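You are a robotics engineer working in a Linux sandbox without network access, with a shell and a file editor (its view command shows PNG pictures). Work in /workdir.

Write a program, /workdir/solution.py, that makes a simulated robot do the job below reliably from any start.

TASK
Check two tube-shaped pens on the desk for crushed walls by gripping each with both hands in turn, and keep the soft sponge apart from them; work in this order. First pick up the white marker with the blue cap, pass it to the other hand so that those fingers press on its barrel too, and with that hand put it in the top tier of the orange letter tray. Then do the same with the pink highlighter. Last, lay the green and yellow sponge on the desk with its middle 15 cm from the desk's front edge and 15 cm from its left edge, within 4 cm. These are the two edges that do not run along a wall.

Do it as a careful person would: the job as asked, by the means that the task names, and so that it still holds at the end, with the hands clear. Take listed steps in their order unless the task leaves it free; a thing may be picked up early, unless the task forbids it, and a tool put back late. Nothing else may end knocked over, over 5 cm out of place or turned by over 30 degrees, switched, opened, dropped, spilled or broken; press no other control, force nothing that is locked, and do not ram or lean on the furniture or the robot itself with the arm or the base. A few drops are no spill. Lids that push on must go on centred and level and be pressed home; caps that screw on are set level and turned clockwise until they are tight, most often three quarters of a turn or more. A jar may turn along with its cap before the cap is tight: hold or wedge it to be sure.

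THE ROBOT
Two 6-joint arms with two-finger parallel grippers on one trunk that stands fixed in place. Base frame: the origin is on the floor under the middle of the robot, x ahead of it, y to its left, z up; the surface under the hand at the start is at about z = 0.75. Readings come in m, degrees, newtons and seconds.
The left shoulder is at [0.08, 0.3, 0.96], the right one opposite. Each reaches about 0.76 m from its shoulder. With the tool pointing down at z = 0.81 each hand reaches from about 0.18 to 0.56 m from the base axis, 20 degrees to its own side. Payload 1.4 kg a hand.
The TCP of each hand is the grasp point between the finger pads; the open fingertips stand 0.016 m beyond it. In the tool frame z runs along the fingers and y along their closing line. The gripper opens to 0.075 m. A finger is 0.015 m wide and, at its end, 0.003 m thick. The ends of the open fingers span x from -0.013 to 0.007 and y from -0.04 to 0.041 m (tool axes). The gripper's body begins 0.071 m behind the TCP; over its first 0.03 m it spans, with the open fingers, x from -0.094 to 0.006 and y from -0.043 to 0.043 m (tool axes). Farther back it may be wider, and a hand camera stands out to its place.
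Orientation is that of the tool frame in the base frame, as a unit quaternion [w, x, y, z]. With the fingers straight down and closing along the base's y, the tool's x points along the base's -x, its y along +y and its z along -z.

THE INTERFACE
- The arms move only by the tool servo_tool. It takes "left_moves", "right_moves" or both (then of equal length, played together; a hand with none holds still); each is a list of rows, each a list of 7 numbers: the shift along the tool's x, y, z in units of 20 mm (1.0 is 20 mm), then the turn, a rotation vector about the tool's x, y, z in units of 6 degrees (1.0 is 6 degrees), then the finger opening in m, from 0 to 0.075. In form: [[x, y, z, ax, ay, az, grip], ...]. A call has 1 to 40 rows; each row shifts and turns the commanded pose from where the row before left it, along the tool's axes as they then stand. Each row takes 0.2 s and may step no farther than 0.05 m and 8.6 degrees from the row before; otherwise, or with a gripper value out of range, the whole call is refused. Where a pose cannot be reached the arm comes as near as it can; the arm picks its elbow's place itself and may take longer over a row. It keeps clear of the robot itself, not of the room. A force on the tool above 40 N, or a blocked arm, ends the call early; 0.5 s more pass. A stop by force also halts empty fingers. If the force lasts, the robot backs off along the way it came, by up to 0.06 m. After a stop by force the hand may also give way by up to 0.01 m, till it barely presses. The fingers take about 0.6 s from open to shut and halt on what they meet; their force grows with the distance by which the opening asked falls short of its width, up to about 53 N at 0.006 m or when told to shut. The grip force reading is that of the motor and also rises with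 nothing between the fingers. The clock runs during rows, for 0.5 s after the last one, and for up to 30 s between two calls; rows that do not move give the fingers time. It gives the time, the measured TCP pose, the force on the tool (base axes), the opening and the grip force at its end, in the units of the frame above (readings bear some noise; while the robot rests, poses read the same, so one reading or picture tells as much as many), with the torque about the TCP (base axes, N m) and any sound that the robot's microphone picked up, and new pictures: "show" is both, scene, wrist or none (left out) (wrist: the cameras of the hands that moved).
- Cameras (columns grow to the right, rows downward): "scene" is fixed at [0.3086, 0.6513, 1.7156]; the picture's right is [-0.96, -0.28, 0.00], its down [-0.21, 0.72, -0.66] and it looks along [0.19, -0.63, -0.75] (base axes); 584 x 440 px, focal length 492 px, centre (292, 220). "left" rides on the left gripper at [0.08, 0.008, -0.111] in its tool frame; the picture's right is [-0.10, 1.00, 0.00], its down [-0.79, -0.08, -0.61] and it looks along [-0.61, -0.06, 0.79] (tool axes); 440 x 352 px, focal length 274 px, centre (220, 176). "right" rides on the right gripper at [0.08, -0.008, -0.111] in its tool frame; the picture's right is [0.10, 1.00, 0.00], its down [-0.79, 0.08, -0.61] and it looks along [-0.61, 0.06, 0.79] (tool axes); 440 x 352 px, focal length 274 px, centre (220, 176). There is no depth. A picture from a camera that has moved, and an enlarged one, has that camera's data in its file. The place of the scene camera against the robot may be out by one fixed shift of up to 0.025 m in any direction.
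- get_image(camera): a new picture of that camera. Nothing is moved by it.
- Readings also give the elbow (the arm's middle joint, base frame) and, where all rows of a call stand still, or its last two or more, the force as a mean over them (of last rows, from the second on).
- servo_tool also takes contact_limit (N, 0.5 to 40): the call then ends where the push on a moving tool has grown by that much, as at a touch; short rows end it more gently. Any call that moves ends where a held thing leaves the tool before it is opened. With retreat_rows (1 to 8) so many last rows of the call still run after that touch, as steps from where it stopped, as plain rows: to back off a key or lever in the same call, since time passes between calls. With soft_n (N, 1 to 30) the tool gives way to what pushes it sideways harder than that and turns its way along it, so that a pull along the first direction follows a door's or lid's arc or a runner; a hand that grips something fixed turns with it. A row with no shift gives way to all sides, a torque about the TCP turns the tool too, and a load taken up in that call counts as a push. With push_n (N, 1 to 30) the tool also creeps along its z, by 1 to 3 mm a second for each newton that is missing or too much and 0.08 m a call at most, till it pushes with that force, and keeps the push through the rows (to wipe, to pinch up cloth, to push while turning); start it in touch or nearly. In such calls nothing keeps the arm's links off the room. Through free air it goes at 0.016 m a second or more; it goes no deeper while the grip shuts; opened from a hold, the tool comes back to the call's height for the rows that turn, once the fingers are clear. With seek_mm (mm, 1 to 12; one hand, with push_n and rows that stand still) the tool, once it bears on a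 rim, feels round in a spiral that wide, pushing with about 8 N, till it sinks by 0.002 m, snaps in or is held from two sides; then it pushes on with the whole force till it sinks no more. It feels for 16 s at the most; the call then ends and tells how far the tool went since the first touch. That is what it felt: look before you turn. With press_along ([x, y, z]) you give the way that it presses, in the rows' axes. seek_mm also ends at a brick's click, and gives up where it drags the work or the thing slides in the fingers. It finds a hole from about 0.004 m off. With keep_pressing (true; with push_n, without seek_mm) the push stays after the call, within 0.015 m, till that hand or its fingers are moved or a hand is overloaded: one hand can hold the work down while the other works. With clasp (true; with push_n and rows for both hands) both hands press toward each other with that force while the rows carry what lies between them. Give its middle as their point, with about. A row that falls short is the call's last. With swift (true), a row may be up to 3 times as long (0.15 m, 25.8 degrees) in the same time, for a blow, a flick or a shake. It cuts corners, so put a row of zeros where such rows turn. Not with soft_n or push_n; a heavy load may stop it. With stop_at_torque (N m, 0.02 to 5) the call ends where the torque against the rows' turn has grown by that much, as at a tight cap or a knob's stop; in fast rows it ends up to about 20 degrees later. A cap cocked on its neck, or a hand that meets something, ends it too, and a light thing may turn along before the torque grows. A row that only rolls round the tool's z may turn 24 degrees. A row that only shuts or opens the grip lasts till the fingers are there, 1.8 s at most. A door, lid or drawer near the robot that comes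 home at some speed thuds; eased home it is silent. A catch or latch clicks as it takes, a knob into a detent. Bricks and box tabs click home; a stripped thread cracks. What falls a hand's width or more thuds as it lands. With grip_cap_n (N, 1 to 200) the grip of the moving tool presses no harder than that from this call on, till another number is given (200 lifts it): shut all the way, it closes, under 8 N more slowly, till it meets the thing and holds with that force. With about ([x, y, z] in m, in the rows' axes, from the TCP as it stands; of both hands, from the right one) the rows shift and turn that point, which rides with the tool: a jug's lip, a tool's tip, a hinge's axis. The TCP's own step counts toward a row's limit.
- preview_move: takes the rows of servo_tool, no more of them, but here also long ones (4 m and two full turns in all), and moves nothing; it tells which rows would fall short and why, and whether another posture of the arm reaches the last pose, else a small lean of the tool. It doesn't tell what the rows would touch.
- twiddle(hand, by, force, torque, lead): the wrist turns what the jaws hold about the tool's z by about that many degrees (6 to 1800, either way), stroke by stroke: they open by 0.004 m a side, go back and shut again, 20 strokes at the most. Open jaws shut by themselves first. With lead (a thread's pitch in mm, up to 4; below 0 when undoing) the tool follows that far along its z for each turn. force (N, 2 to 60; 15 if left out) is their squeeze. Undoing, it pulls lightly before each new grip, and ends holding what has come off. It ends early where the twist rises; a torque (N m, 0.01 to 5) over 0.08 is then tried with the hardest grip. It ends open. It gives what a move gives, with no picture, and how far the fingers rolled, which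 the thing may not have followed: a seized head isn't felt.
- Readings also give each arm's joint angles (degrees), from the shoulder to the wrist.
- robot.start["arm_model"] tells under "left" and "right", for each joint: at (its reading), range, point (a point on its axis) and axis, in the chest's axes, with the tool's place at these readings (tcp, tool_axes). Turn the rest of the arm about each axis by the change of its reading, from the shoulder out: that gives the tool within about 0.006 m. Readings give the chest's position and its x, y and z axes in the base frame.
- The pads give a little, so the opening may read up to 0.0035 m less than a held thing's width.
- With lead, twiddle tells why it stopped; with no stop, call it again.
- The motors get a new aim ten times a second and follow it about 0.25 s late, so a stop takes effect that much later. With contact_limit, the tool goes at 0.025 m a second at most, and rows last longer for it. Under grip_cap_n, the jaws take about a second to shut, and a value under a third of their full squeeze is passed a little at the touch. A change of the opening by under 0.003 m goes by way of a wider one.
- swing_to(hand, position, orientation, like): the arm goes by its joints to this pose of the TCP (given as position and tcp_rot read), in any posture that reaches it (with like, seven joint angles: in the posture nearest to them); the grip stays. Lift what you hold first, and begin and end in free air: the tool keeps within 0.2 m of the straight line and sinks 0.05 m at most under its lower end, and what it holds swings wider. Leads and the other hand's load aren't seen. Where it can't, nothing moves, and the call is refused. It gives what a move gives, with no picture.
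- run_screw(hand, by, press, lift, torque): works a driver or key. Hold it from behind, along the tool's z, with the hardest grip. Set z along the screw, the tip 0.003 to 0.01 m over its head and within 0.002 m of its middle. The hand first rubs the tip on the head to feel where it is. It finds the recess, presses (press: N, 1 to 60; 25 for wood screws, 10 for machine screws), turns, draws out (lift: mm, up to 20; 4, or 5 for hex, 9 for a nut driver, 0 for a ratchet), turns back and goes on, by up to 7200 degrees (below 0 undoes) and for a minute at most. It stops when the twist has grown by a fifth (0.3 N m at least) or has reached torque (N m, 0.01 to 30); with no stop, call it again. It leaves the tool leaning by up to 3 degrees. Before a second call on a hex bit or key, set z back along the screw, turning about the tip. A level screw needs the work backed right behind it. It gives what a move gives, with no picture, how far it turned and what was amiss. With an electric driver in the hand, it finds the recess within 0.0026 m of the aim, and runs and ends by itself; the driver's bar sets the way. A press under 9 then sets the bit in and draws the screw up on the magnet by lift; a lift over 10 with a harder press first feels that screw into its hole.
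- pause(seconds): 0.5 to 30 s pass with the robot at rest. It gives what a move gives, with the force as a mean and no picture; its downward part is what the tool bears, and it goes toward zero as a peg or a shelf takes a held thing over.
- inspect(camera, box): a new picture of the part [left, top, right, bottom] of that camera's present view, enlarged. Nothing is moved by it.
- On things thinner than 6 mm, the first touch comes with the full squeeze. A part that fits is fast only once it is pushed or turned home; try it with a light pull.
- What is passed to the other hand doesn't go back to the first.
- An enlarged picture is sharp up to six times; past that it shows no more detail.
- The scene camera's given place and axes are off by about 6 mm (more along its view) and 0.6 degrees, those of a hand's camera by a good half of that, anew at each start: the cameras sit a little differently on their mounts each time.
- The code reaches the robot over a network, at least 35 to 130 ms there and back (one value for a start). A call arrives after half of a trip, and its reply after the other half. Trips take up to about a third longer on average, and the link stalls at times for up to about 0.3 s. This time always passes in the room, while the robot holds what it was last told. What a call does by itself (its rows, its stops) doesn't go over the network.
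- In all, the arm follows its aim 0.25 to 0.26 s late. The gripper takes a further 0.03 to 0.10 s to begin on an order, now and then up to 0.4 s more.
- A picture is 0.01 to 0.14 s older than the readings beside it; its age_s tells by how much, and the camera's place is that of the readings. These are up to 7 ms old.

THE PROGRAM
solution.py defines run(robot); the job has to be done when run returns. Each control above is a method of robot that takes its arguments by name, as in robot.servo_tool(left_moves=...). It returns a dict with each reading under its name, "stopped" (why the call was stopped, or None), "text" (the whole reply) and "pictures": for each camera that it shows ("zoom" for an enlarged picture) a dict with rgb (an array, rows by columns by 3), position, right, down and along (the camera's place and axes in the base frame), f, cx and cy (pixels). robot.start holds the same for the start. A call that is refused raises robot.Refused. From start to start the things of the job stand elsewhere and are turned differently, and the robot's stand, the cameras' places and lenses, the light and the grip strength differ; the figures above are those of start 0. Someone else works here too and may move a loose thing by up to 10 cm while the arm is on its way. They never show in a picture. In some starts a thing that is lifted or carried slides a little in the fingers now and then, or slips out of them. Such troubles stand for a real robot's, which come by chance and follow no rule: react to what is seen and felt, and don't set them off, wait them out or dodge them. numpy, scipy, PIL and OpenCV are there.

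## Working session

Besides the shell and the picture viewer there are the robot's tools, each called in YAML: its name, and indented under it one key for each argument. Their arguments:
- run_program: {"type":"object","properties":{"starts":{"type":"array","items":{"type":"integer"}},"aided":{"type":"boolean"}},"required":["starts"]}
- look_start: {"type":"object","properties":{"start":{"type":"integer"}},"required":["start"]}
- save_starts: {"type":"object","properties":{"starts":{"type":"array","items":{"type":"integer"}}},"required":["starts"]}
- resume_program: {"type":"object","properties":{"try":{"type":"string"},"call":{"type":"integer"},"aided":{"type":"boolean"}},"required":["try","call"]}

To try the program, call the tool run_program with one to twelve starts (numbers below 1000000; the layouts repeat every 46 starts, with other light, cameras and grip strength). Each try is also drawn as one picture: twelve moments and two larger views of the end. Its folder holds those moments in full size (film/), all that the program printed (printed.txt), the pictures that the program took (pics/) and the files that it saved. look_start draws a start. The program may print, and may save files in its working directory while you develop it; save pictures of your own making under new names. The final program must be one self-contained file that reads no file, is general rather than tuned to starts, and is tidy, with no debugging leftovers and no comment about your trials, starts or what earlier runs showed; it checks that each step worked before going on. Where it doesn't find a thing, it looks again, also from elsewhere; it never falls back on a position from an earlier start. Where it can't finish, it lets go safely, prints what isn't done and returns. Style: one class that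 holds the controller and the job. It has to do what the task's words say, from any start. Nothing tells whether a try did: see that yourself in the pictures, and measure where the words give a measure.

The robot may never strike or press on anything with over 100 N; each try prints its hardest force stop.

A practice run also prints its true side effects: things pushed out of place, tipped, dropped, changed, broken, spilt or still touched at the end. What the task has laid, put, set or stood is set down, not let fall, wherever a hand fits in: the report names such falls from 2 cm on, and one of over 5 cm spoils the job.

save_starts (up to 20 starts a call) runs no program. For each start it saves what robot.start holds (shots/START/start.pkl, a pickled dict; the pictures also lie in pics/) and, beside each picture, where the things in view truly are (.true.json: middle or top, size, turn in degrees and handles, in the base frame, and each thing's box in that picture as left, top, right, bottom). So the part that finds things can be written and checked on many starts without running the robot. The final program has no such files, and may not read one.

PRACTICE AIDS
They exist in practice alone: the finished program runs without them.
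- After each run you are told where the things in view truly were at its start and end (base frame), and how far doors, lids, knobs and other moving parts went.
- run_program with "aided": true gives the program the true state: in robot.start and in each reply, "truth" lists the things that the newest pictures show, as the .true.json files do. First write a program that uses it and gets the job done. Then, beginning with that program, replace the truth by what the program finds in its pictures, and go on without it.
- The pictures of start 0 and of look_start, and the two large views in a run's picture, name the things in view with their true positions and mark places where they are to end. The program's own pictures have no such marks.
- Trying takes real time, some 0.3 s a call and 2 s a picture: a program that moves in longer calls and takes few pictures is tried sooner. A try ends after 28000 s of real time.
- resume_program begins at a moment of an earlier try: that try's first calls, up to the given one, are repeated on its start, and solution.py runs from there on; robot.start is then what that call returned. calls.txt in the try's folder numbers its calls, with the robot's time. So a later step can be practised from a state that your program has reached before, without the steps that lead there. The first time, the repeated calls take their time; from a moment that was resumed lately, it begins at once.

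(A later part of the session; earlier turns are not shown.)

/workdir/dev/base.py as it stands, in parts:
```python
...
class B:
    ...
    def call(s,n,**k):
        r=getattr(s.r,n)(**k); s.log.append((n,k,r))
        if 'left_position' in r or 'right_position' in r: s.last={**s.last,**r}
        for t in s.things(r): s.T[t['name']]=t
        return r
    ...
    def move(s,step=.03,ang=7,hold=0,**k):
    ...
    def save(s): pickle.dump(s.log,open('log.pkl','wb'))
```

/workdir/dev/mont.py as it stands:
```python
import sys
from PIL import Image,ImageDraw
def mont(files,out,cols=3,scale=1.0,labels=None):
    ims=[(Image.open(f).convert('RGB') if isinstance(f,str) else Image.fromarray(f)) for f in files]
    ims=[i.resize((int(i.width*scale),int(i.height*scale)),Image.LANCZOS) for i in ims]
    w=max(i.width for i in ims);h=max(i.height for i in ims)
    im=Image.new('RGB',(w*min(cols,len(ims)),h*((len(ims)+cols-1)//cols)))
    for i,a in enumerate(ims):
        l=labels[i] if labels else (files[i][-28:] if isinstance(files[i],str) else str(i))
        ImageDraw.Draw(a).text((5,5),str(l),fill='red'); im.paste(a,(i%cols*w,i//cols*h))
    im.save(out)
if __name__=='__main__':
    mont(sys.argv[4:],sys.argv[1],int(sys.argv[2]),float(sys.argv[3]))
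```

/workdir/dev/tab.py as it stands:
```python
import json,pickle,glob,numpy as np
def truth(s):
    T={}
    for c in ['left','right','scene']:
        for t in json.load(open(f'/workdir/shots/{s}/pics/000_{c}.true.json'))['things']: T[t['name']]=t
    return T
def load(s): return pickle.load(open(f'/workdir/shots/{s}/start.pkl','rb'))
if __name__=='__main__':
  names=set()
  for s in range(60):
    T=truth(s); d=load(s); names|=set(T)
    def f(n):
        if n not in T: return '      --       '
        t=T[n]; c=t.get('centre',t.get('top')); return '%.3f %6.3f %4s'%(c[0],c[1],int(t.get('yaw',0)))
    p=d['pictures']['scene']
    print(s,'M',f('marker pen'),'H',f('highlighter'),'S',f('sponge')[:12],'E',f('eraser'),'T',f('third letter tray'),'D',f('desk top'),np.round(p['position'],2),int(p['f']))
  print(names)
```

```bash
cd /workdir; mkdir -p src; cat > src/a_head.py <<'E'
"""Pass two pens from hand to hand into a letter tray's top tier, then lay a sponge aside.

Lengths are in metres and angles in degrees. A pose is a 4 x 4 matrix, in the base
frame unless it is named otherwise; the geometry helpers also take stacks of poses.
"""
from types import SimpleNamespace

import cv2
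import numpy as np
from numpy.linalg import inv, norm
from scipy.spatial.transform import Rotation


# ---------------------------------------------------------------- geometry

def shift(x=0.0, y=0.0, z=0.0):
    offset = np.stack(np.broadcast_arrays(x, y, z), -1)
    pose = np.tile(np.eye(4), offset.shape[:-1] + (1, 1))
    pose[..., :3, 3] = offset
    return pose


def turn(axis, angle):
    i, j = {"x": (1, 2), "y": (2, 0), "z": (0, 1)}[axis]
    angle = np.radians(angle)
    pose = np.tile(np.eye(4), np.shape(angle) + (1, 1))
    pose[..., i, i] = pose[..., j, j] = np.cos(angle)
    pose[..., j, i], pose[..., i, j] = np.sin(angle), -np.sin(angle)
    return pose


def from_vector(vector):
    """The pose given by a shift and a rotation vector."""
    pose = shift(*vector[:3])
    pose[:3, :3] = cv2.Rodrigues(np.radians(vector[3:]))[0]
    return pose


def to_vector(pose):
    return np.r_[pose[:3, 3], Rotation.from_matrix(pose[:3, :3]).as_rotvec(degrees=True)]


def origin(pose):
    return pose[..., :3, 3]


def heading(pose):
    return np.degrees(np.arctan2(pose[..., 1, 0], pose[..., 0, 0]))


def carry(pose, points):
    """Points given in a frame, expressed in that frame's parent."""
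    return points @ np.swapaxes(pose[..., :3, :3], -1, -2) + pose[..., None, :3, 3]


def grid(*axes):
    """Every combination of the given values, one flat array for each axis."""
    return [a.ravel() for a in np.meshgrid(*axes, indexing="ij")]


def ramp(value, zero, one):
    return np.clip((value - zero) / (one - zero), 0, 1)


def box_distance(points, centre, half):
    beyond = np.abs(points - centre) - half
    return norm(np.maximum(beyond, 0), axis=-1) + np.minimum(beyond.max(-1), 0)


def tube(*rings):
    """Corner points of a round body along x, from (x, radius) pairs."""
    around = np.linspace(0, 2 * np.pi, 24, endpoint=False)
    return np.array([[x, r * np.cos(a), r * np.sin(a)] for x, r in rings for a in around])


def slab(half_x, half_y, bottom, top, radius):
    """Corner points of a level block with rounded upright edges."""
    around = np.radians(np.arange(7.5, 360, 15))
    rim = np.c_[np.cos(around), np.sin(around)]
    rim = np.sign(rim) * [half_x - radius, half_y - radius] + radius * rim
    return np.array([[x, y, z] for x, y in rim for z in (bottom, top)])


# -------------------------------------------------------------- the things

DESK_Z = 0.75
SPONGE_FROM_EDGES = 0.15

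# The tray's frame: the middle of the top tier's floor, x from the open front to the back.
TIER_HALF = np.array([0.176, 0.125])
TIER_WALL = 0.063
TIER_RAMP = 0.05
TIER_STEP = np.array([0.075, 0.0, 0.089])
TIER = np.array([[x, y, z] for y in (-TIER_HALF[1], TIER_HALF[1]) for x, z in (
    (-TIER_HALF[0], -0.003), (-TIER_HALF[0], 0.005), (TIER_RAMP - TIER_HALF[0], TIER_WALL),
    (TIER_HALF[0], TIER_WALL), (TIER_HALF[0], -0.003))])

# Each thing is a set of convex, coloured parts and is told by its key colour. "rest" is the
# height of its frame over what it lies on. A pen's x runs from its tail to its cap, and
# "holds" are two places on its barrel that leave room for both hands.
THINGS = {
    "marker": SimpleNamespace(
        key="blue", rest=0.009, half=(0.0675, 0.009, 0.009), holds=(-0.041, 0.003), parts=[
            (tube((-0.0675, 0.0083), (-0.0585, 0.0083)), "blue"),
            (tube((-0.0585, 0.0086), (0.0222, 0.0086)), "white"),
            (tube((0.0222, 0.0088), (0.059, 0.0085), (0.065, 0.0065), (0.0675, 0.003)), "blue")]),
    "highlighter": SimpleNamespace(
        key="pink", rest=0.0083, half=(0.061, 0.0085, 0.0085), holds=(-0.038, 0.003), parts=[
            (tube((-0.061, 0.008), (-0.052, 0.008)), "white"),
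            (tube((-0.052, 0.008), (0.017, 0.008)), "pink"),
            (tube((0.017, 0.0083), (0.0198, 0.0083)), "white"),
            (tube((0.0198, 0.0084), (0.057, 0.0084), (0.061, 0.006)), "pink")]),
    "sponge": SimpleNamespace(
        key="green", rest=0.016, half=(0.045, 0.03, 0.016), parts=[
            (slab(0.045, 0.03, -0.016, 0.008, 0.008), "yellow"),
            (slab(0.045, 0.03, 0.008, 0.016, 0.008), "green")]),
    "tray": SimpleNamespace(
        key="orange", rest=0.184, parts=[(TIER - k * TIER_STEP, "orange") for k in range(3)]),
    # The desk's frame: its free corner, with x and y along the two free edges.
    "desk": SimpleNamespace(
        key="wood", rest=0.0, parts=[(slab(0.4, 0.4, -0.025, 0, 0) + [0.4, 0.4, 0], "wood")]),
}
PENS = ("marker", "highlighter")

E
cat > src/c_vision.py <<'E'

# ------------------------------------------------------------------ vision

def camera_pose(picture):
    pose = shift(*picture["position"])
    axes = np.c_[picture["right"], picture["down"], picture["along"]]
    pose[:3, :3] = Rotation.from_matrix(axes).as_matrix()
    return pose


def chroma(rgb):
    """Red and blue against green, as logarithms, and the brightness."""
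    smooth = cv2.GaussianBlur(rgb.astype(np.float32), (0, 0), 0.8)
    log = np.log(smooth + 5)
    return log[..., 0] - log[..., 1], log[..., 2] - log[..., 1], smooth.max(-1)


def colour_cast(rgb):
    """The chroma of what is grey in a picture."""
    red, blue, bright = chroma(rgb)
    cast = np.zeros(2)
    for spread in (0.2, 0.1):
        grey = (np.hypot(red - cast[0], blue - cast[1]) < spread) & (bright > 20)
        cast = np.array([np.median(red[grey]), np.median(blue[grey])])
    return cast


def make_view(picture, pose, cast):
    """A picture as maps of how much each pixel shows each colour, with its camera."""
    red, blue, bright = chroma(picture["rgb"])
    red, blue = red - np.float32(cast[0]), blue - np.float32(cast[1])
    grey = ramp(np.hypot(red, blue), 0.28, 0.14)
    lit = ramp(bright / np.percentile(bright, 80), 0.4, 0.6)
    warm = ramp(red, -0.05, 0.03)
    colours = {
        "blue": ramp(0.87 * blue - 0.5 * red, 0.2, 0.34) * ramp(red, 0.04, -0.04)
        * ramp(blue, 0.05, 0.15),
        "pink": ramp(red + 0.5 * blue, 0.17, 0.31) * ramp(blue, -0.25, -0.15)
        * ramp(blue - red, 0.1, 0.0),
        "green": ramp(-red, 0.08, 0.24) * ramp(-blue, 0.04, 0.14),
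        "orange": ramp(-blue, 0.52, 0.66) * warm,
        "wood": ramp(-blue, 0.14, 0.26) * warm,
        "white": grey * lit,
    }
    vivid = np.maximum.reduce([colours[c] for c in ("blue", "pink", "green", "orange")])
    return SimpleNamespace(
        pose=pose, f=picture["f"], centre=np.array([picture["cx"], picture["cy"]]),
        size=np.array(bright.shape[::-1]), colours=colours, grey=grey, bright=bright,
        clear=np.maximum(lit, vivid))


def project(view, points):
    local = carry(inv(view.pose), np.atleast_2d(points))
    return local[..., :2] / np.maximum(local[..., 2:], 0.01) * view.f + view.centre


def on_level(view, pixels, z):
    """Where the rays through the pixels meet the level plane at height z."""
    pixels = np.atleast_2d(pixels)
    rays = np.c_[(pixels - view.centre) / view.f, np.ones(len(pixels))] @ view.pose[:3, :3].T
    eye = origin(view.pose)
    return eye + rays * (z - eye[2]) / np.minimum(rays[:, 2:], -1e-3)


def outline_points(name):
    return np.vstack([points for points, _ in THINGS[name].parts])


def crop(view, name, pose, margin, most=200):
    """The part of a view round a thing, at most so many pixels wide; None if out of sight."""
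    pixels = project(view, carry(pose, outline_points(name)))
    pad = margin * view.f / norm(origin(pose) - origin(view.pose)) + 3
    low = np.clip(pixels.min(0) - pad, 0, view.size).astype(int)
    high = np.clip(pixels.max(0) + pad, 0, view.size).astype(int)
    step = max(1, int(np.ceil((high - low).max() / most)))
    size = (high - low) // step
    if size.min() < 4:
        return None
    high = low + size * step

    def cut(image):
        part = image[low[1]:high[1], low[0]:high[0]].astype(np.float32)
        return cv2.resize(part, tuple(size), interpolation=cv2.INTER_AREA)

    return SimpleNamespace(
        pose=view.pose, f=view.f / step, centre=(view.centre - low) / step, size=size,
        key=cut(view.colours[THINGS[name].key]), white=cut(view.colours["white"]),
        clear=cut(view.clear))


def render(view, name, pose, fine=3):
    """How a thing would cover a view: its key-coloured and its white parts."""
    thing = THINGS[name]
    eye = origin(inv(pose) @ view.pose)
    image = np.zeros((view.size[1] * fine, view.size[0] * fine, 2), np.uint8)
    for points, colour in sorted(
            thing.parts, key=lambda p: -norm(eye - np.clip(eye, p[0].min(0), p[0].max(0)))):
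        pixels = np.clip(project(view, carry(pose, points)) * fine - 0.5, -30000, 30000)
        hull = cv2.convexHull(np.round(pixels * 16).astype(np.int32))
        ink = (255 * (colour == thing.key), 255 * (colour == "white"))
        cv2.fillConvexPoly(image, hull, ink, shift=4)
    image = cv2.resize(image, tuple(view.size), interpolation=cv2.INTER_AREA)
    return cv2.split(image.astype(np.float32) / 255)


def match(part, name, pose):
    """How well a pose explains a cropped view (0 to 1), and how much of the thing shows."""
    key, white = render(part, name, pose)
    near = cv2.dilate(np.maximum(key, white), np.ones((9, 9), np.uint8))
    agree = (np.minimum(key, part.key) * part.clear).sum()
    score = agree / ((np.maximum(key, part.key * near) * part.clear).sum() + 1)
    whiteness = ((white * part.white * part.clear).sum() + 1) / ((white * part.clear).sum() + 1)
    share = ramp(white.sum() / (key.sum() + 1), -0.2, 1.5)
    return SimpleNamespace(pose=pose, score=score * (1 - share * (1 - whiteness)),
                           shown=agree / (key.sum() + 1))


def fit(view, name, pose, doubt, blurs=(0.008, 0.003, 0.001)):
    """Move a pose till the thing's model lies on its picture.

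    doubt tells how far the pose may be off, along and about the thing's own axes.
    """
    doubt = np.array(doubt, float)
    free = np.flatnonzero(doubt)
    offset = np.zeros(6)
    reach = norm(outline_points(name), axis=1).max()
    for blur in blurs:
        part = crop(view, name, pose @ from_vector(offset), 3 * blur + 0.003,
                    220 if blur == blurs[-1] else 110)
        if part is None:
            return SimpleNamespace(pose=pose, score=0.0, shown=0.0)
        pixel = norm(origin(pose) - origin(view.pose)) / part.f
        sigma = max(blur / pixel, 0.8)
        weight = np.sqrt(25 * sigma / np.sqrt(part.key.sum() + 25))
        probes = max(0.7, 0.3 * sigma) * pixel * np.repeat([1, np.degrees(1.5 / reach)], 3)

        def residual(vector):
            key, white = render(part, name, pose @ from_vector(vector))
            wrong = np.dstack([key - part.key, 0.4 * white * (1 - part.white)])
            wrong = cv2.GaussianBlur(wrong * part.clear[..., None], (0, 0), sigma)
            return np.r_[weight * wrong.ravel(), vector[free] / doubt[free]]

        now = residual(offset)
        for _ in range(8):
            slopes = np.array([(residual(offset + probe) - residual(offset - probe)) / 2
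                               for probe in np.diag(probes)[free]])
            steps = np.linalg.solve(slopes @ slopes.T, -slopes @ now)
            trials = [offset + gain * steps @ np.diag(probes)[free] for gain in (0.4, 1, 2)]
            results = [residual(trial) for trial in trials]
            best = int(np.argmin([norm(result) for result in results]))
            if norm(results[best]) >= norm(now):
                break
            offset, now = trials[best], results[best]
            if np.abs(steps).max() < 0.3:
                break
    return match(part, name, pose @ from_vector(offset))


def search(view, name, level, within):
    """The best match for a thing lying on a level, where within(points) holds; or None."""
    thing = THINGS[name]
    z = level + thing.rest
    mask = (view.colours[thing.key] > 0.5).astype(np.uint8)
    _, _, stats, middles = cv2.connectedComponentsWithStats(mask)
    anchors = [points.mean(0) for points, colour in thing.parts if colour == thing.key]
    reach = norm(outline_points(name), axis=1).max()
    places = on_level(view, middles + 0.5, z)
    areas = stats[:, cv2.CC_STAT_AREA] * (norm(places - origin(view.pose), axis=1) / view.f) ** 2
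    blobs = [i for i in np.argsort(-areas) if i and areas[i] > 0.01 * reach ** 2
             and within(places[i])]
    guesses = []
    for blob in blobs[:4]:
        for anchor in anchors:
            place = on_level(view, middles[blob] + 0.5, z + anchor[2])[0]
            poses = shift(*place) @ turn("z", np.arange(0, 360, 12)) @ shift(*-anchor)
            part = crop(view, name, shift(*place), 1.8 * reach, 120)
            if part is not None:
                guesses.append(max((match(part, name, pose) for pose in poses), key=merit))
    guesses.sort(key=merit, reverse=True)
    fits = [fit(view, name, guess.pose, (reach, reach, 0, 0, 0, 30), (0.07 * reach, 0.015 * reach))
            for guess in guesses[:3]]
    return max(fits, key=merit, default=None)


def merit(found):
    return found.score * found.shown ** 0.3


def search_desk(view, near):
    """The best match for the desk's free corner, given a point on the desk by it."""
    cell, count = 0.005, 240
    clear = view.clear * (1 - cv2.dilate(view.colours["orange"], np.ones((5, 5), np.uint8)))
    evidence = ((2 * view.colours["wood"] - 1) * clear).astype(np.float32)
    x, y = grid(*[(np.arange(count) - count / 2) * cell] * 2)
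    inside = (np.hypot(x, y) < 0.55).reshape(count, count)
    best = None
    for angle in np.arange(-120, 31, 2):
        frame = shift(near[0], near[1], DESK_Z) @ turn("z", angle)
        pixels = project(view, carry(frame, np.c_[x, y, 0 * x])).astype(np.float32)
        plan = cv2.remap(evidence, pixels.reshape(count, count, 2), None, cv2.INTER_LINEAR)
        sums = (plan * inside)[::-1, ::-1].cumsum(0).cumsum(1)[::-1, ::-1]
        band = 8
        edges = 2 * sums[band:-band, band:-band] - sums[:-2 * band, :-2 * band] \
            - sums[2 * band:, 2 * band:]
        i, j = np.unravel_index(edges.argmax(), edges.shape)
        if best is None or edges[i, j] > best[0]:
            best = edges[i, j], frame @ shift(*(np.array([i, j]) + band - count / 2) * cell)
    return fit_desk(view, best[1])


def fit_desk(view, pose):
    """Fit the desk's corner to the strips of a view that lie along its two free edges."""
    columns, rows = np.meshgrid(*map(np.arange, view.size))
    pixels = np.c_[columns.ravel(), rows.ravel()] + 0.5
    local = carry(inv(pose), on_level(view, pixels, DESK_Z))[:, :2]
    strips = ((np.abs(local.min(1)) < 0.05) & (local.max(1) < 0.65)).reshape(rows.shape)
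    covers = np.maximum.reduce([view.colours[c] for c in ("orange", "green", "pink", "blue")])
    clear = view.clear * strips * (1 - cv2.dilate(covers, np.ones((5, 5), np.uint8)))
    edges = SimpleNamespace(**{**vars(view), "clear": clear})
    return fit(edges, "desk", pose, (0.05, 0.05, 0, 0, 0, 5), (0.012, 0.004))

E
cat > dev/t3.py <<'E'
import sys,time; sys.path.insert(0,'/workdir/dev')
from tab import truth,load
from mont import mont
exec(open('src/a_head.py').read()+open('src/b_robot.py').read()+open('src/c_vision.py').read())
from draw import *
NM={'marker':'marker pen','highlighter':'highlighter','sponge':'sponge','tray':'third letter tray'}
out=[];S=[int(a) for a in sys.argv[1:]] or range(60)
for s in S:
    d=load(s); T=truth(s); p=d['pictures']['scene']; v=make_view(p,camera_pose(p),colour_cast(p['rgb'])); line='%2d'%s; im=p['rgb'].copy(); t0=time.time()
    for h in SIDE: hide(v,*arm_spheres(h,read_pose(d,h),.075))
    im[v.clear<.5]//=2
    F={};ref=None
    for n in ['tray','marker','highlighter','sponge']:
        f=search(v,n,DESK_Z,lambda p:p[0]>.1 and norm(p[:2])<1.2)
        if f is None: line+=' %s none'%n[0]; continue
        F[n]=f;t=T[NM[n]]; e=(origin(f.pose)-t.get('centre',t.get('top')))[:2]*1e3
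        if 'corners' in t:
            c=np.array(t['corners'])[:,:2]; k=max([c[1]-c[0],c[2]-c[1]],key=norm); ey=(heading(f.pose)-np.degrees(np.arctan2(k[1],k[0]))+90)%180-90
        else: ey=(heading(f.pose)-t['yaw']-90*(n=='tray')+180)%360-180
        if ref is None: ref=e
        else: e=e-ref
        line+=' | %s %4d %4d %4d %.2f %.2f'%(n[0],*e,ey,f.score,f.shown); draw(globals(),im,v,n,f.pose)
    f=search_desk(v,np.mean([origin(F[n].pose) for n in F if n!='tray'],0)); draw(globals(),im,v,'desk',f.pose)
    line+=' | desk %.3f %.3f %.1f %.2f %.2f'%(*(origin(f.pose)[:2]-ref/1e3),heading(f.pose),f.score,f.shown)
    print(line,'%.1fs'%(time.time()-t0),flush=True); out.append(im)
mont(out[:9],'v/a.png',3,labels=list(S))
E
cat > dev/draw.py <<'E'
import cv2,numpy as np
def draw(G,im,v,n,pose,col=(255,0,0)):
    for pts,c in G['THINGS'][n].parts:
        u=np.clip(G['project'](v,G['carry'](pose,pts))-.5,-5000,5000)
        cv2.polylines(im,[cv2.convexHull(np.round(u*16).astype(np.int32))],True,col,1,cv2.LINE_AA,4)
E
cat > src/b_robot.py <<'E'

# --------------------------------------------------------------- the robot

SIDE = {"left": 1, "right": -1}
OPEN = 0.075
DOWN = np.diag([-1.0, 1.0, -1.0, 1.0])
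WRIST = np.array([-0.0436, 0.0, -0.1665])
UPPER_ARM, FOREARM, WRIST_LINK, SHOULDER_OFFSET = 0.264, 0.2523, 0.074, 0.02
# Joints: swing, shoulder, elbow (0 when stretched), wrist pitch, wrist yaw, roll.
JOINT_LOW = np.array([-140, -85, 16, -74, -88, -118])
JOINT_HIGH = np.array([140, 118, 160, 101, 88, 118])
JOINT_LAG = np.array([0.2, 0.65, 0.5, 0.4, 0.25, 0.35])
# A finger's sections: z, where it begins in x (it ends at FINGER_FRONT), its thickness.
FINGER = ((0.016, -0.005, 0.003), (0.006, -0.013, 0.005), (-0.006, -0.022, 0.008),
          (-0.018, -0.033, 0.013), (-0.031, -0.044, 0.02), (-0.042, -0.059, 0.027),
          (-0.05, -0.093, 0.027), (-0.062, -0.093, 0.027))
FINGER_FRONT = 0.007


def read_pose(reading, hand):
    w, x, y, z = reading[hand + "_tcp_rot"]
    pose = shift(*reading[hand + "_position"])
    pose[:3, :3] = Rotation.from_quat([x, y, z, w]).as_matrix()
    return pose


def arm_base(hand):
    return np.array([0.06, 0.3 * SIDE[hand], 0.96])


def joints_for(hand, pose):
    """The joint angles that give a tool pose; out of reach, the elbow comes out as 0."""
    x, y, z = np.moveaxis(carry(pose, WRIST[None])[..., 0, :] - arm_base(hand), -1, 0)
    swing = np.degrees(np.arctan2(y, x))
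    local = turn("z", -swing) @ pose
    lean = np.pi - np.arctan2(local[..., 0, 2], -local[..., 2, 2])
    local = turn("y", -np.degrees(lean)) @ local
    yaw = np.arctan2(-local[..., 1, 2], local[..., 2, 2])
    roll = np.arctan2(-local[..., 0, 1], local[..., 0, 0])
    out = np.hypot(x, y) - SHOULDER_OFFSET - WRIST_LINK * np.sin(lean)
    up = z - WRIST_LINK * np.cos(lean)
    elbow = np.arccos(np.clip((out ** 2 + up ** 2 - UPPER_ARM ** 2 - FOREARM ** 2)
                              / (2 * UPPER_ARM * FOREARM), -1, 1))
    shoulder = np.arctan2(out, up) - np.arctan2(FOREARM * np.sin(elbow),
                                                UPPER_ARM + FOREARM * np.cos(elbow))
    angles = np.degrees([shoulder, elbow, lean - shoulder - elbow, yaw, roll])
    return np.stack([swing, *angles], -1)


def link_poses(hand, joints):
    """The frames of upper arm, forearm, wrist link and tool."""
    q = np.moveaxis(np.asarray(joints, float), -1, 0)
    upper = shift(*arm_base(hand)) @ turn("z", q[0]) @ shift(SHOULDER_OFFSET) @ turn("y", q[1])
    fore = upper @ shift(z=UPPER_ARM) @ turn("y", q[2])
    wrist = fore @ shift(z=FOREARM) @ turn("y", q[3])
    tool = wrist @ shift(z=WRIST_LINK) @ turn("x", q[4]) @ turn("z", q[5]) @ shift(*-WRIST)
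    return upper, fore, wrist, tool


def pose_for(hand, joints):
    return link_poses(hand, joints)[-1]


def joint_room(hand, pose):
    """How many degrees the joint nearest to an end of its range has left."""
    joints = joints_for(hand, pose)
    return np.minimum(joints - JOINT_LOW, JOINT_HIGH - joints).min(-1)


def hand_spheres(hand, width):
    """Rows of x, y, z and radius that cover fingers, gripper and camera, in the tool's frame."""
    rows = []
    for z, back, thick in FINGER:
        radius = min(thick / 2, 0.006)
        count = int((FINGER_FRONT - back) / 0.014) + 2
        for x in np.linspace(back + radius, FINGER_FRONT - radius, count):
            rows += [[x, side * (width / 2 + y), z - radius, radius]
                     for side in (-1, 1) for y in {radius, thick - radius}]
    rows += [[x, y, -0.073, 0.012] for x in np.linspace(-0.083, -0.005, 5)
             for y in np.linspace(-0.032, 0.032, 4)]
    rows += [[WRIST[0], 0, z, 0.031] for z in np.arange(-0.1, -0.19, -0.02)]
    rows += [[x, 0.008 * SIDE[hand], -0.12, 0.008] for x in np.arange(-0.01, 0.075, 0.013)]
    return np.array(rows + [[0.088, 0.008 * SIDE[hand], -0.12, 0.018]])


def arm_spheres(hand, pose, width):
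    """Centres and radii of spheres that cover a whole arm with its tool at a pose."""
    upper, fore, wrist, _ = link_poses(hand, joints_for(hand, pose))
    groups = [
        (pose, hand_spheres(hand, width)),
        (wrist, np.array([[0, 0, 0, 0.046], [-0.03, 0, 0.035, 0.036],
                          [-0.06, 0, WRIST_LINK, 0.042]])),
        (fore, np.array([[-0.015, 0, z, 0.045] for z in np.linspace(0.02, 0.21, 6)])),
        (upper, np.array([[0, 0, z, 0.04] for z in np.linspace(0, UPPER_ARM, 7)]))]
    return (np.concatenate([carry(frame, rows[:, :3]) for frame, rows in groups], -2),
            np.concatenate([rows[:, 3] for _, rows in groups]))

E
cat >> src/c_vision.py <<'E'

def hide(view, centres, radii):
    """Mark the grey pixels round these spheres as telling nothing of what lies behind."""
    mask = np.zeros(view.clear.shape, np.uint8)
    sizes = (radii + 0.03) * view.f / norm(centres - origin(view.pose), axis=1)
    for (x, y), size in zip(project(view, centres), sizes):
        cv2.circle(mask, (int(x), int(y)), int(size), 1, -1)
    view.clear = view.clear * (1 - mask * view.grey)

E
python3 dev/t3.py 0 1 24 34 22 26 53 55 44
```

```text
 0 | t   19  -14    0 0.94 0.94 | m   -4   -7    0 0.84 0.63 | h   -8   -8    0 0.87 0.94 | s   -3   -3    0 0.98 0.96 | desk 0.115 -0.302 -45.6 0.98 0.06 0.7s
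 1 | t  -14   19    1 0.95 0.99 | m    0   -7   -1 0.85 0.80 | h   -6   -8    0 0.88 0.97 | s   -5   -5    0 0.97 0.99 | desk 0.115 -0.237 -44.4 0.97 0.05 0.9s
24 | t  -21    4    1 0.91 0.72 | m    9   -5    0 0.79 0.76 | h    5   -4    0 0.90 0.99 | s    7   -2    0 0.99 0.98 | desk 0.260 0.331 -91.8 0.72 0.22 0.8s
34 | t   -1    9    0 0.97 0.99 | m   -8   -3   -1 0.85 0.73 | h  -10   -1   -1 0.87 0.97 | s   -8    0   -1 0.97 0.94 | desk 0.436 -0.226 -0.7 0.98 0.08 0.7s
22 | t    6    2 -176 0.87 0.96 | m   56  -62 -168 0.53 0.61 | h   13   23  179 0.74 0.93 | s   11   15    0 0.96 0.89 | desk 0.092 -0.256 -44.0 0.98 0.08 0.7s
26 | t   -3    6    0 0.92 0.80 | m    1   -6    0 0.81 0.59 | h    1   -3    0 0.87 0.97 | s    4   -1   -2 0.97 0.89 | desk 0.124 -0.298 -45.2 0.97 0.06 0.7s
53 | t  -21  -55  119 0.85 0.86 m none | h   47   10    3 0.83 0.39 | s   44   16   -1 0.92 0.74 | desk 0.158 -0.216 -44.8 0.97 0.05 0.6s
55 | t   -6    3    2 0.93 0.80 | m   10   -7   -1 0.47 0.60 | h   15    2 -178 0.74 0.82 | s    8   -4    2 0.96 0.63 | desk 0.169 -0.400 -26.5 0.89 0.12 0.8s
44 | t  -11    7    2 0.94 0.96 | m    6  -11    0 0.82 0.73 | h    2  -10    0 0.89 0.98 | s    5   -7    1 0.97 0.55 | desk 0.364 -0.576 41.6 0.91 0.08 0.8s
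```

View /workdir/v/a.png

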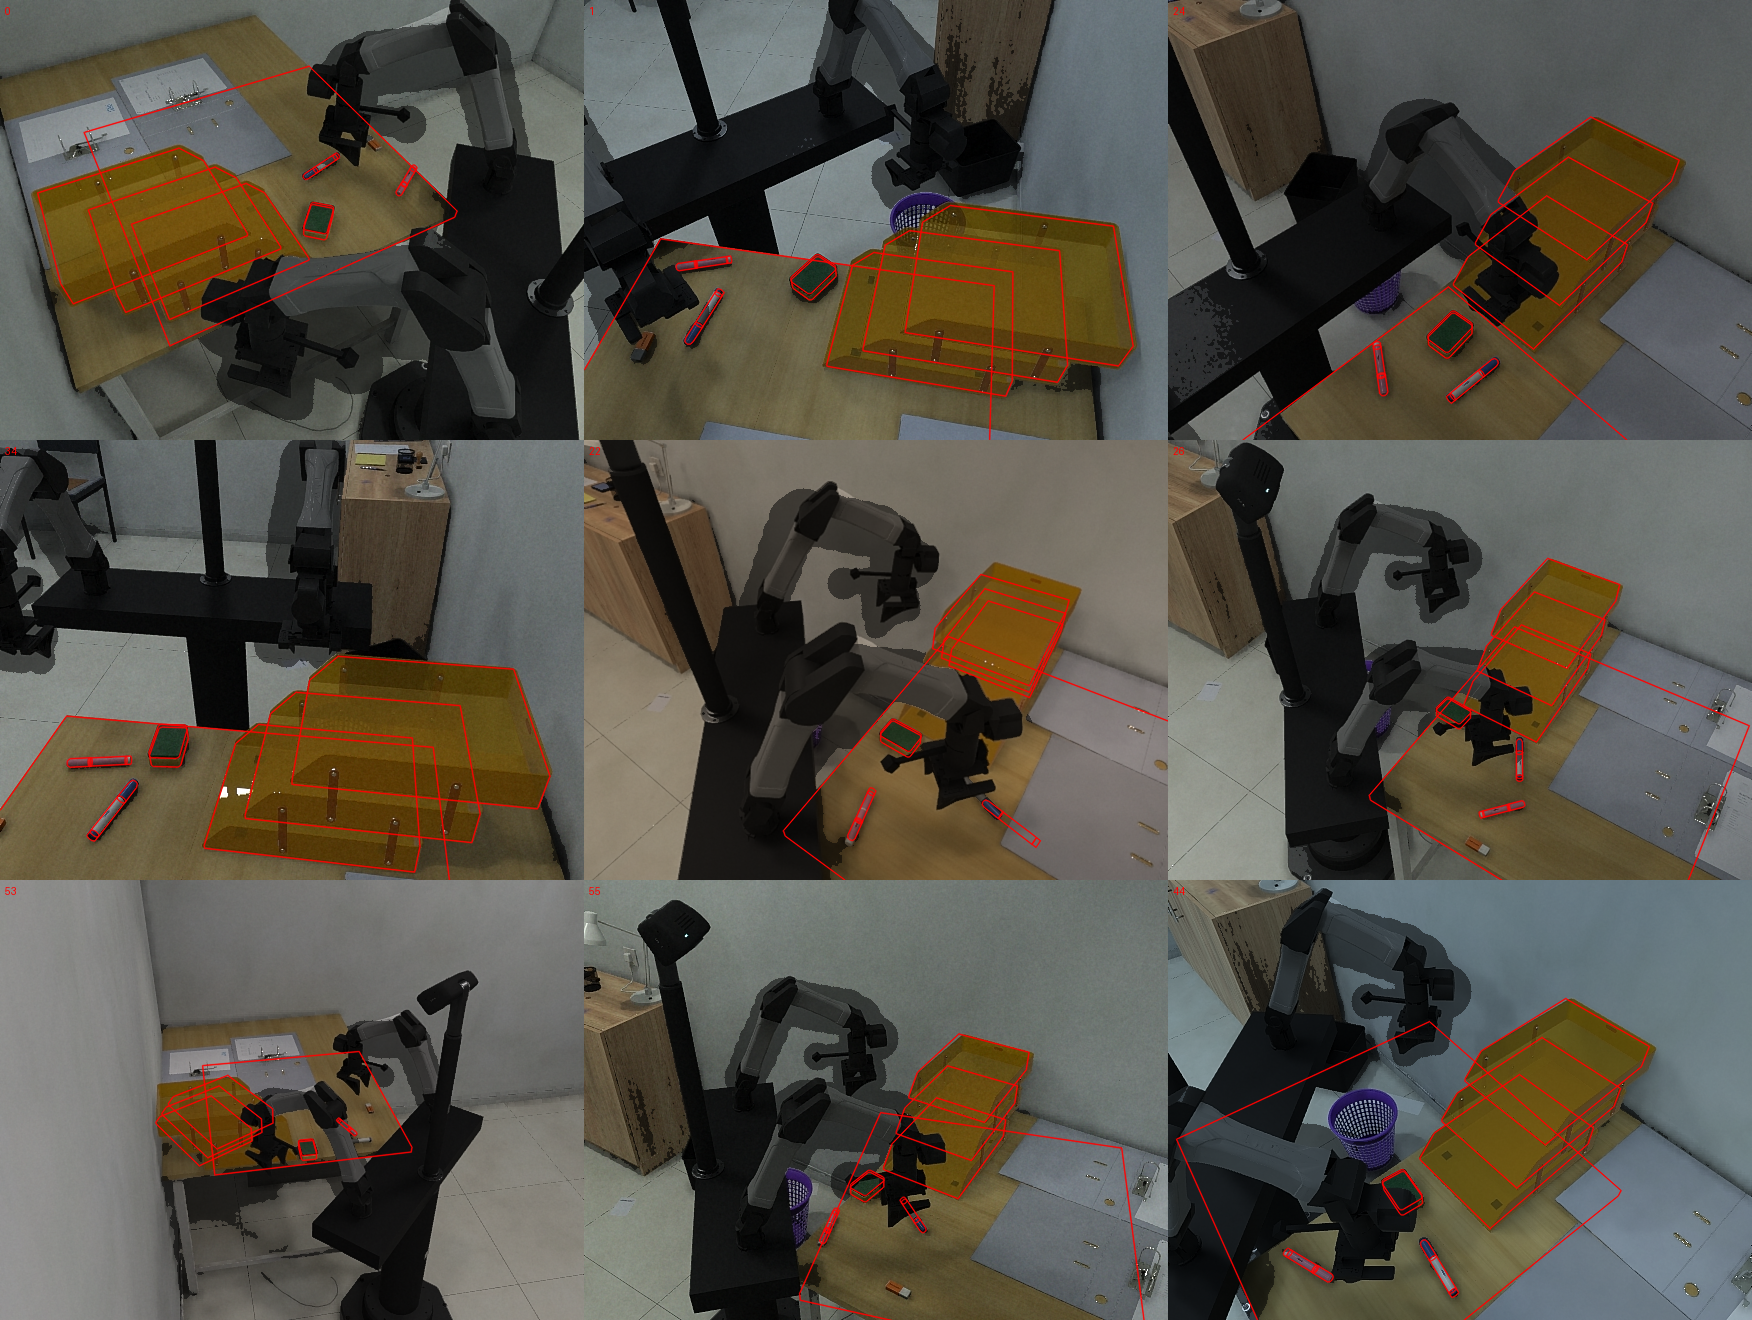

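```bash
cd /workdir; cat dev/base.py > solution.py; cat >> solution.py <<'E'
def proj(c,P):
    d=np.array(P)-c['position']; z=d@c['along']; return np.stack([c['cx']+c['f']*(d@c['right'])/z,c['cy']+c['f']*(d@c['down'])/z],-1)
def run(robot):
    b=B(robot); c=robot.start['pictures']['scene']
    def zoom(P):
        u=proj(c,P); lo=np.clip(u.min(0),0,[584,440]); hi=np.clip(u.max(0),0,[584,440])
        b.call('inspect',camera='scene',box=[int(x) for x in (*lo,*hi)])
    try:
        for h in('left','right'): b.call('inspect',camera=h,box=[110,66,330,242])
        b.move(left=(np.array([.3,.3,1.08]),tool(0,45)),right=(np.array([.3,-.3,1.08]),tool(0,45)))
        for a in(40,80):
            d=.24*np.array([np.cos(np.radians(a)),np.sin(np.radians(a))])
            b.move(left=(np.array([.06+d[0],.3+d[1],1.08]),tool(a,45)),right=(np.array([.06+d[0],-.3-d[1],1.08]),tool(-a,45)))
        zoom([[x,y,z] for x in(.1,1.) for y in(-.6,.7) for z in(.75,.9)])
    finally: b.save()
E
```

```text
(no output)
```

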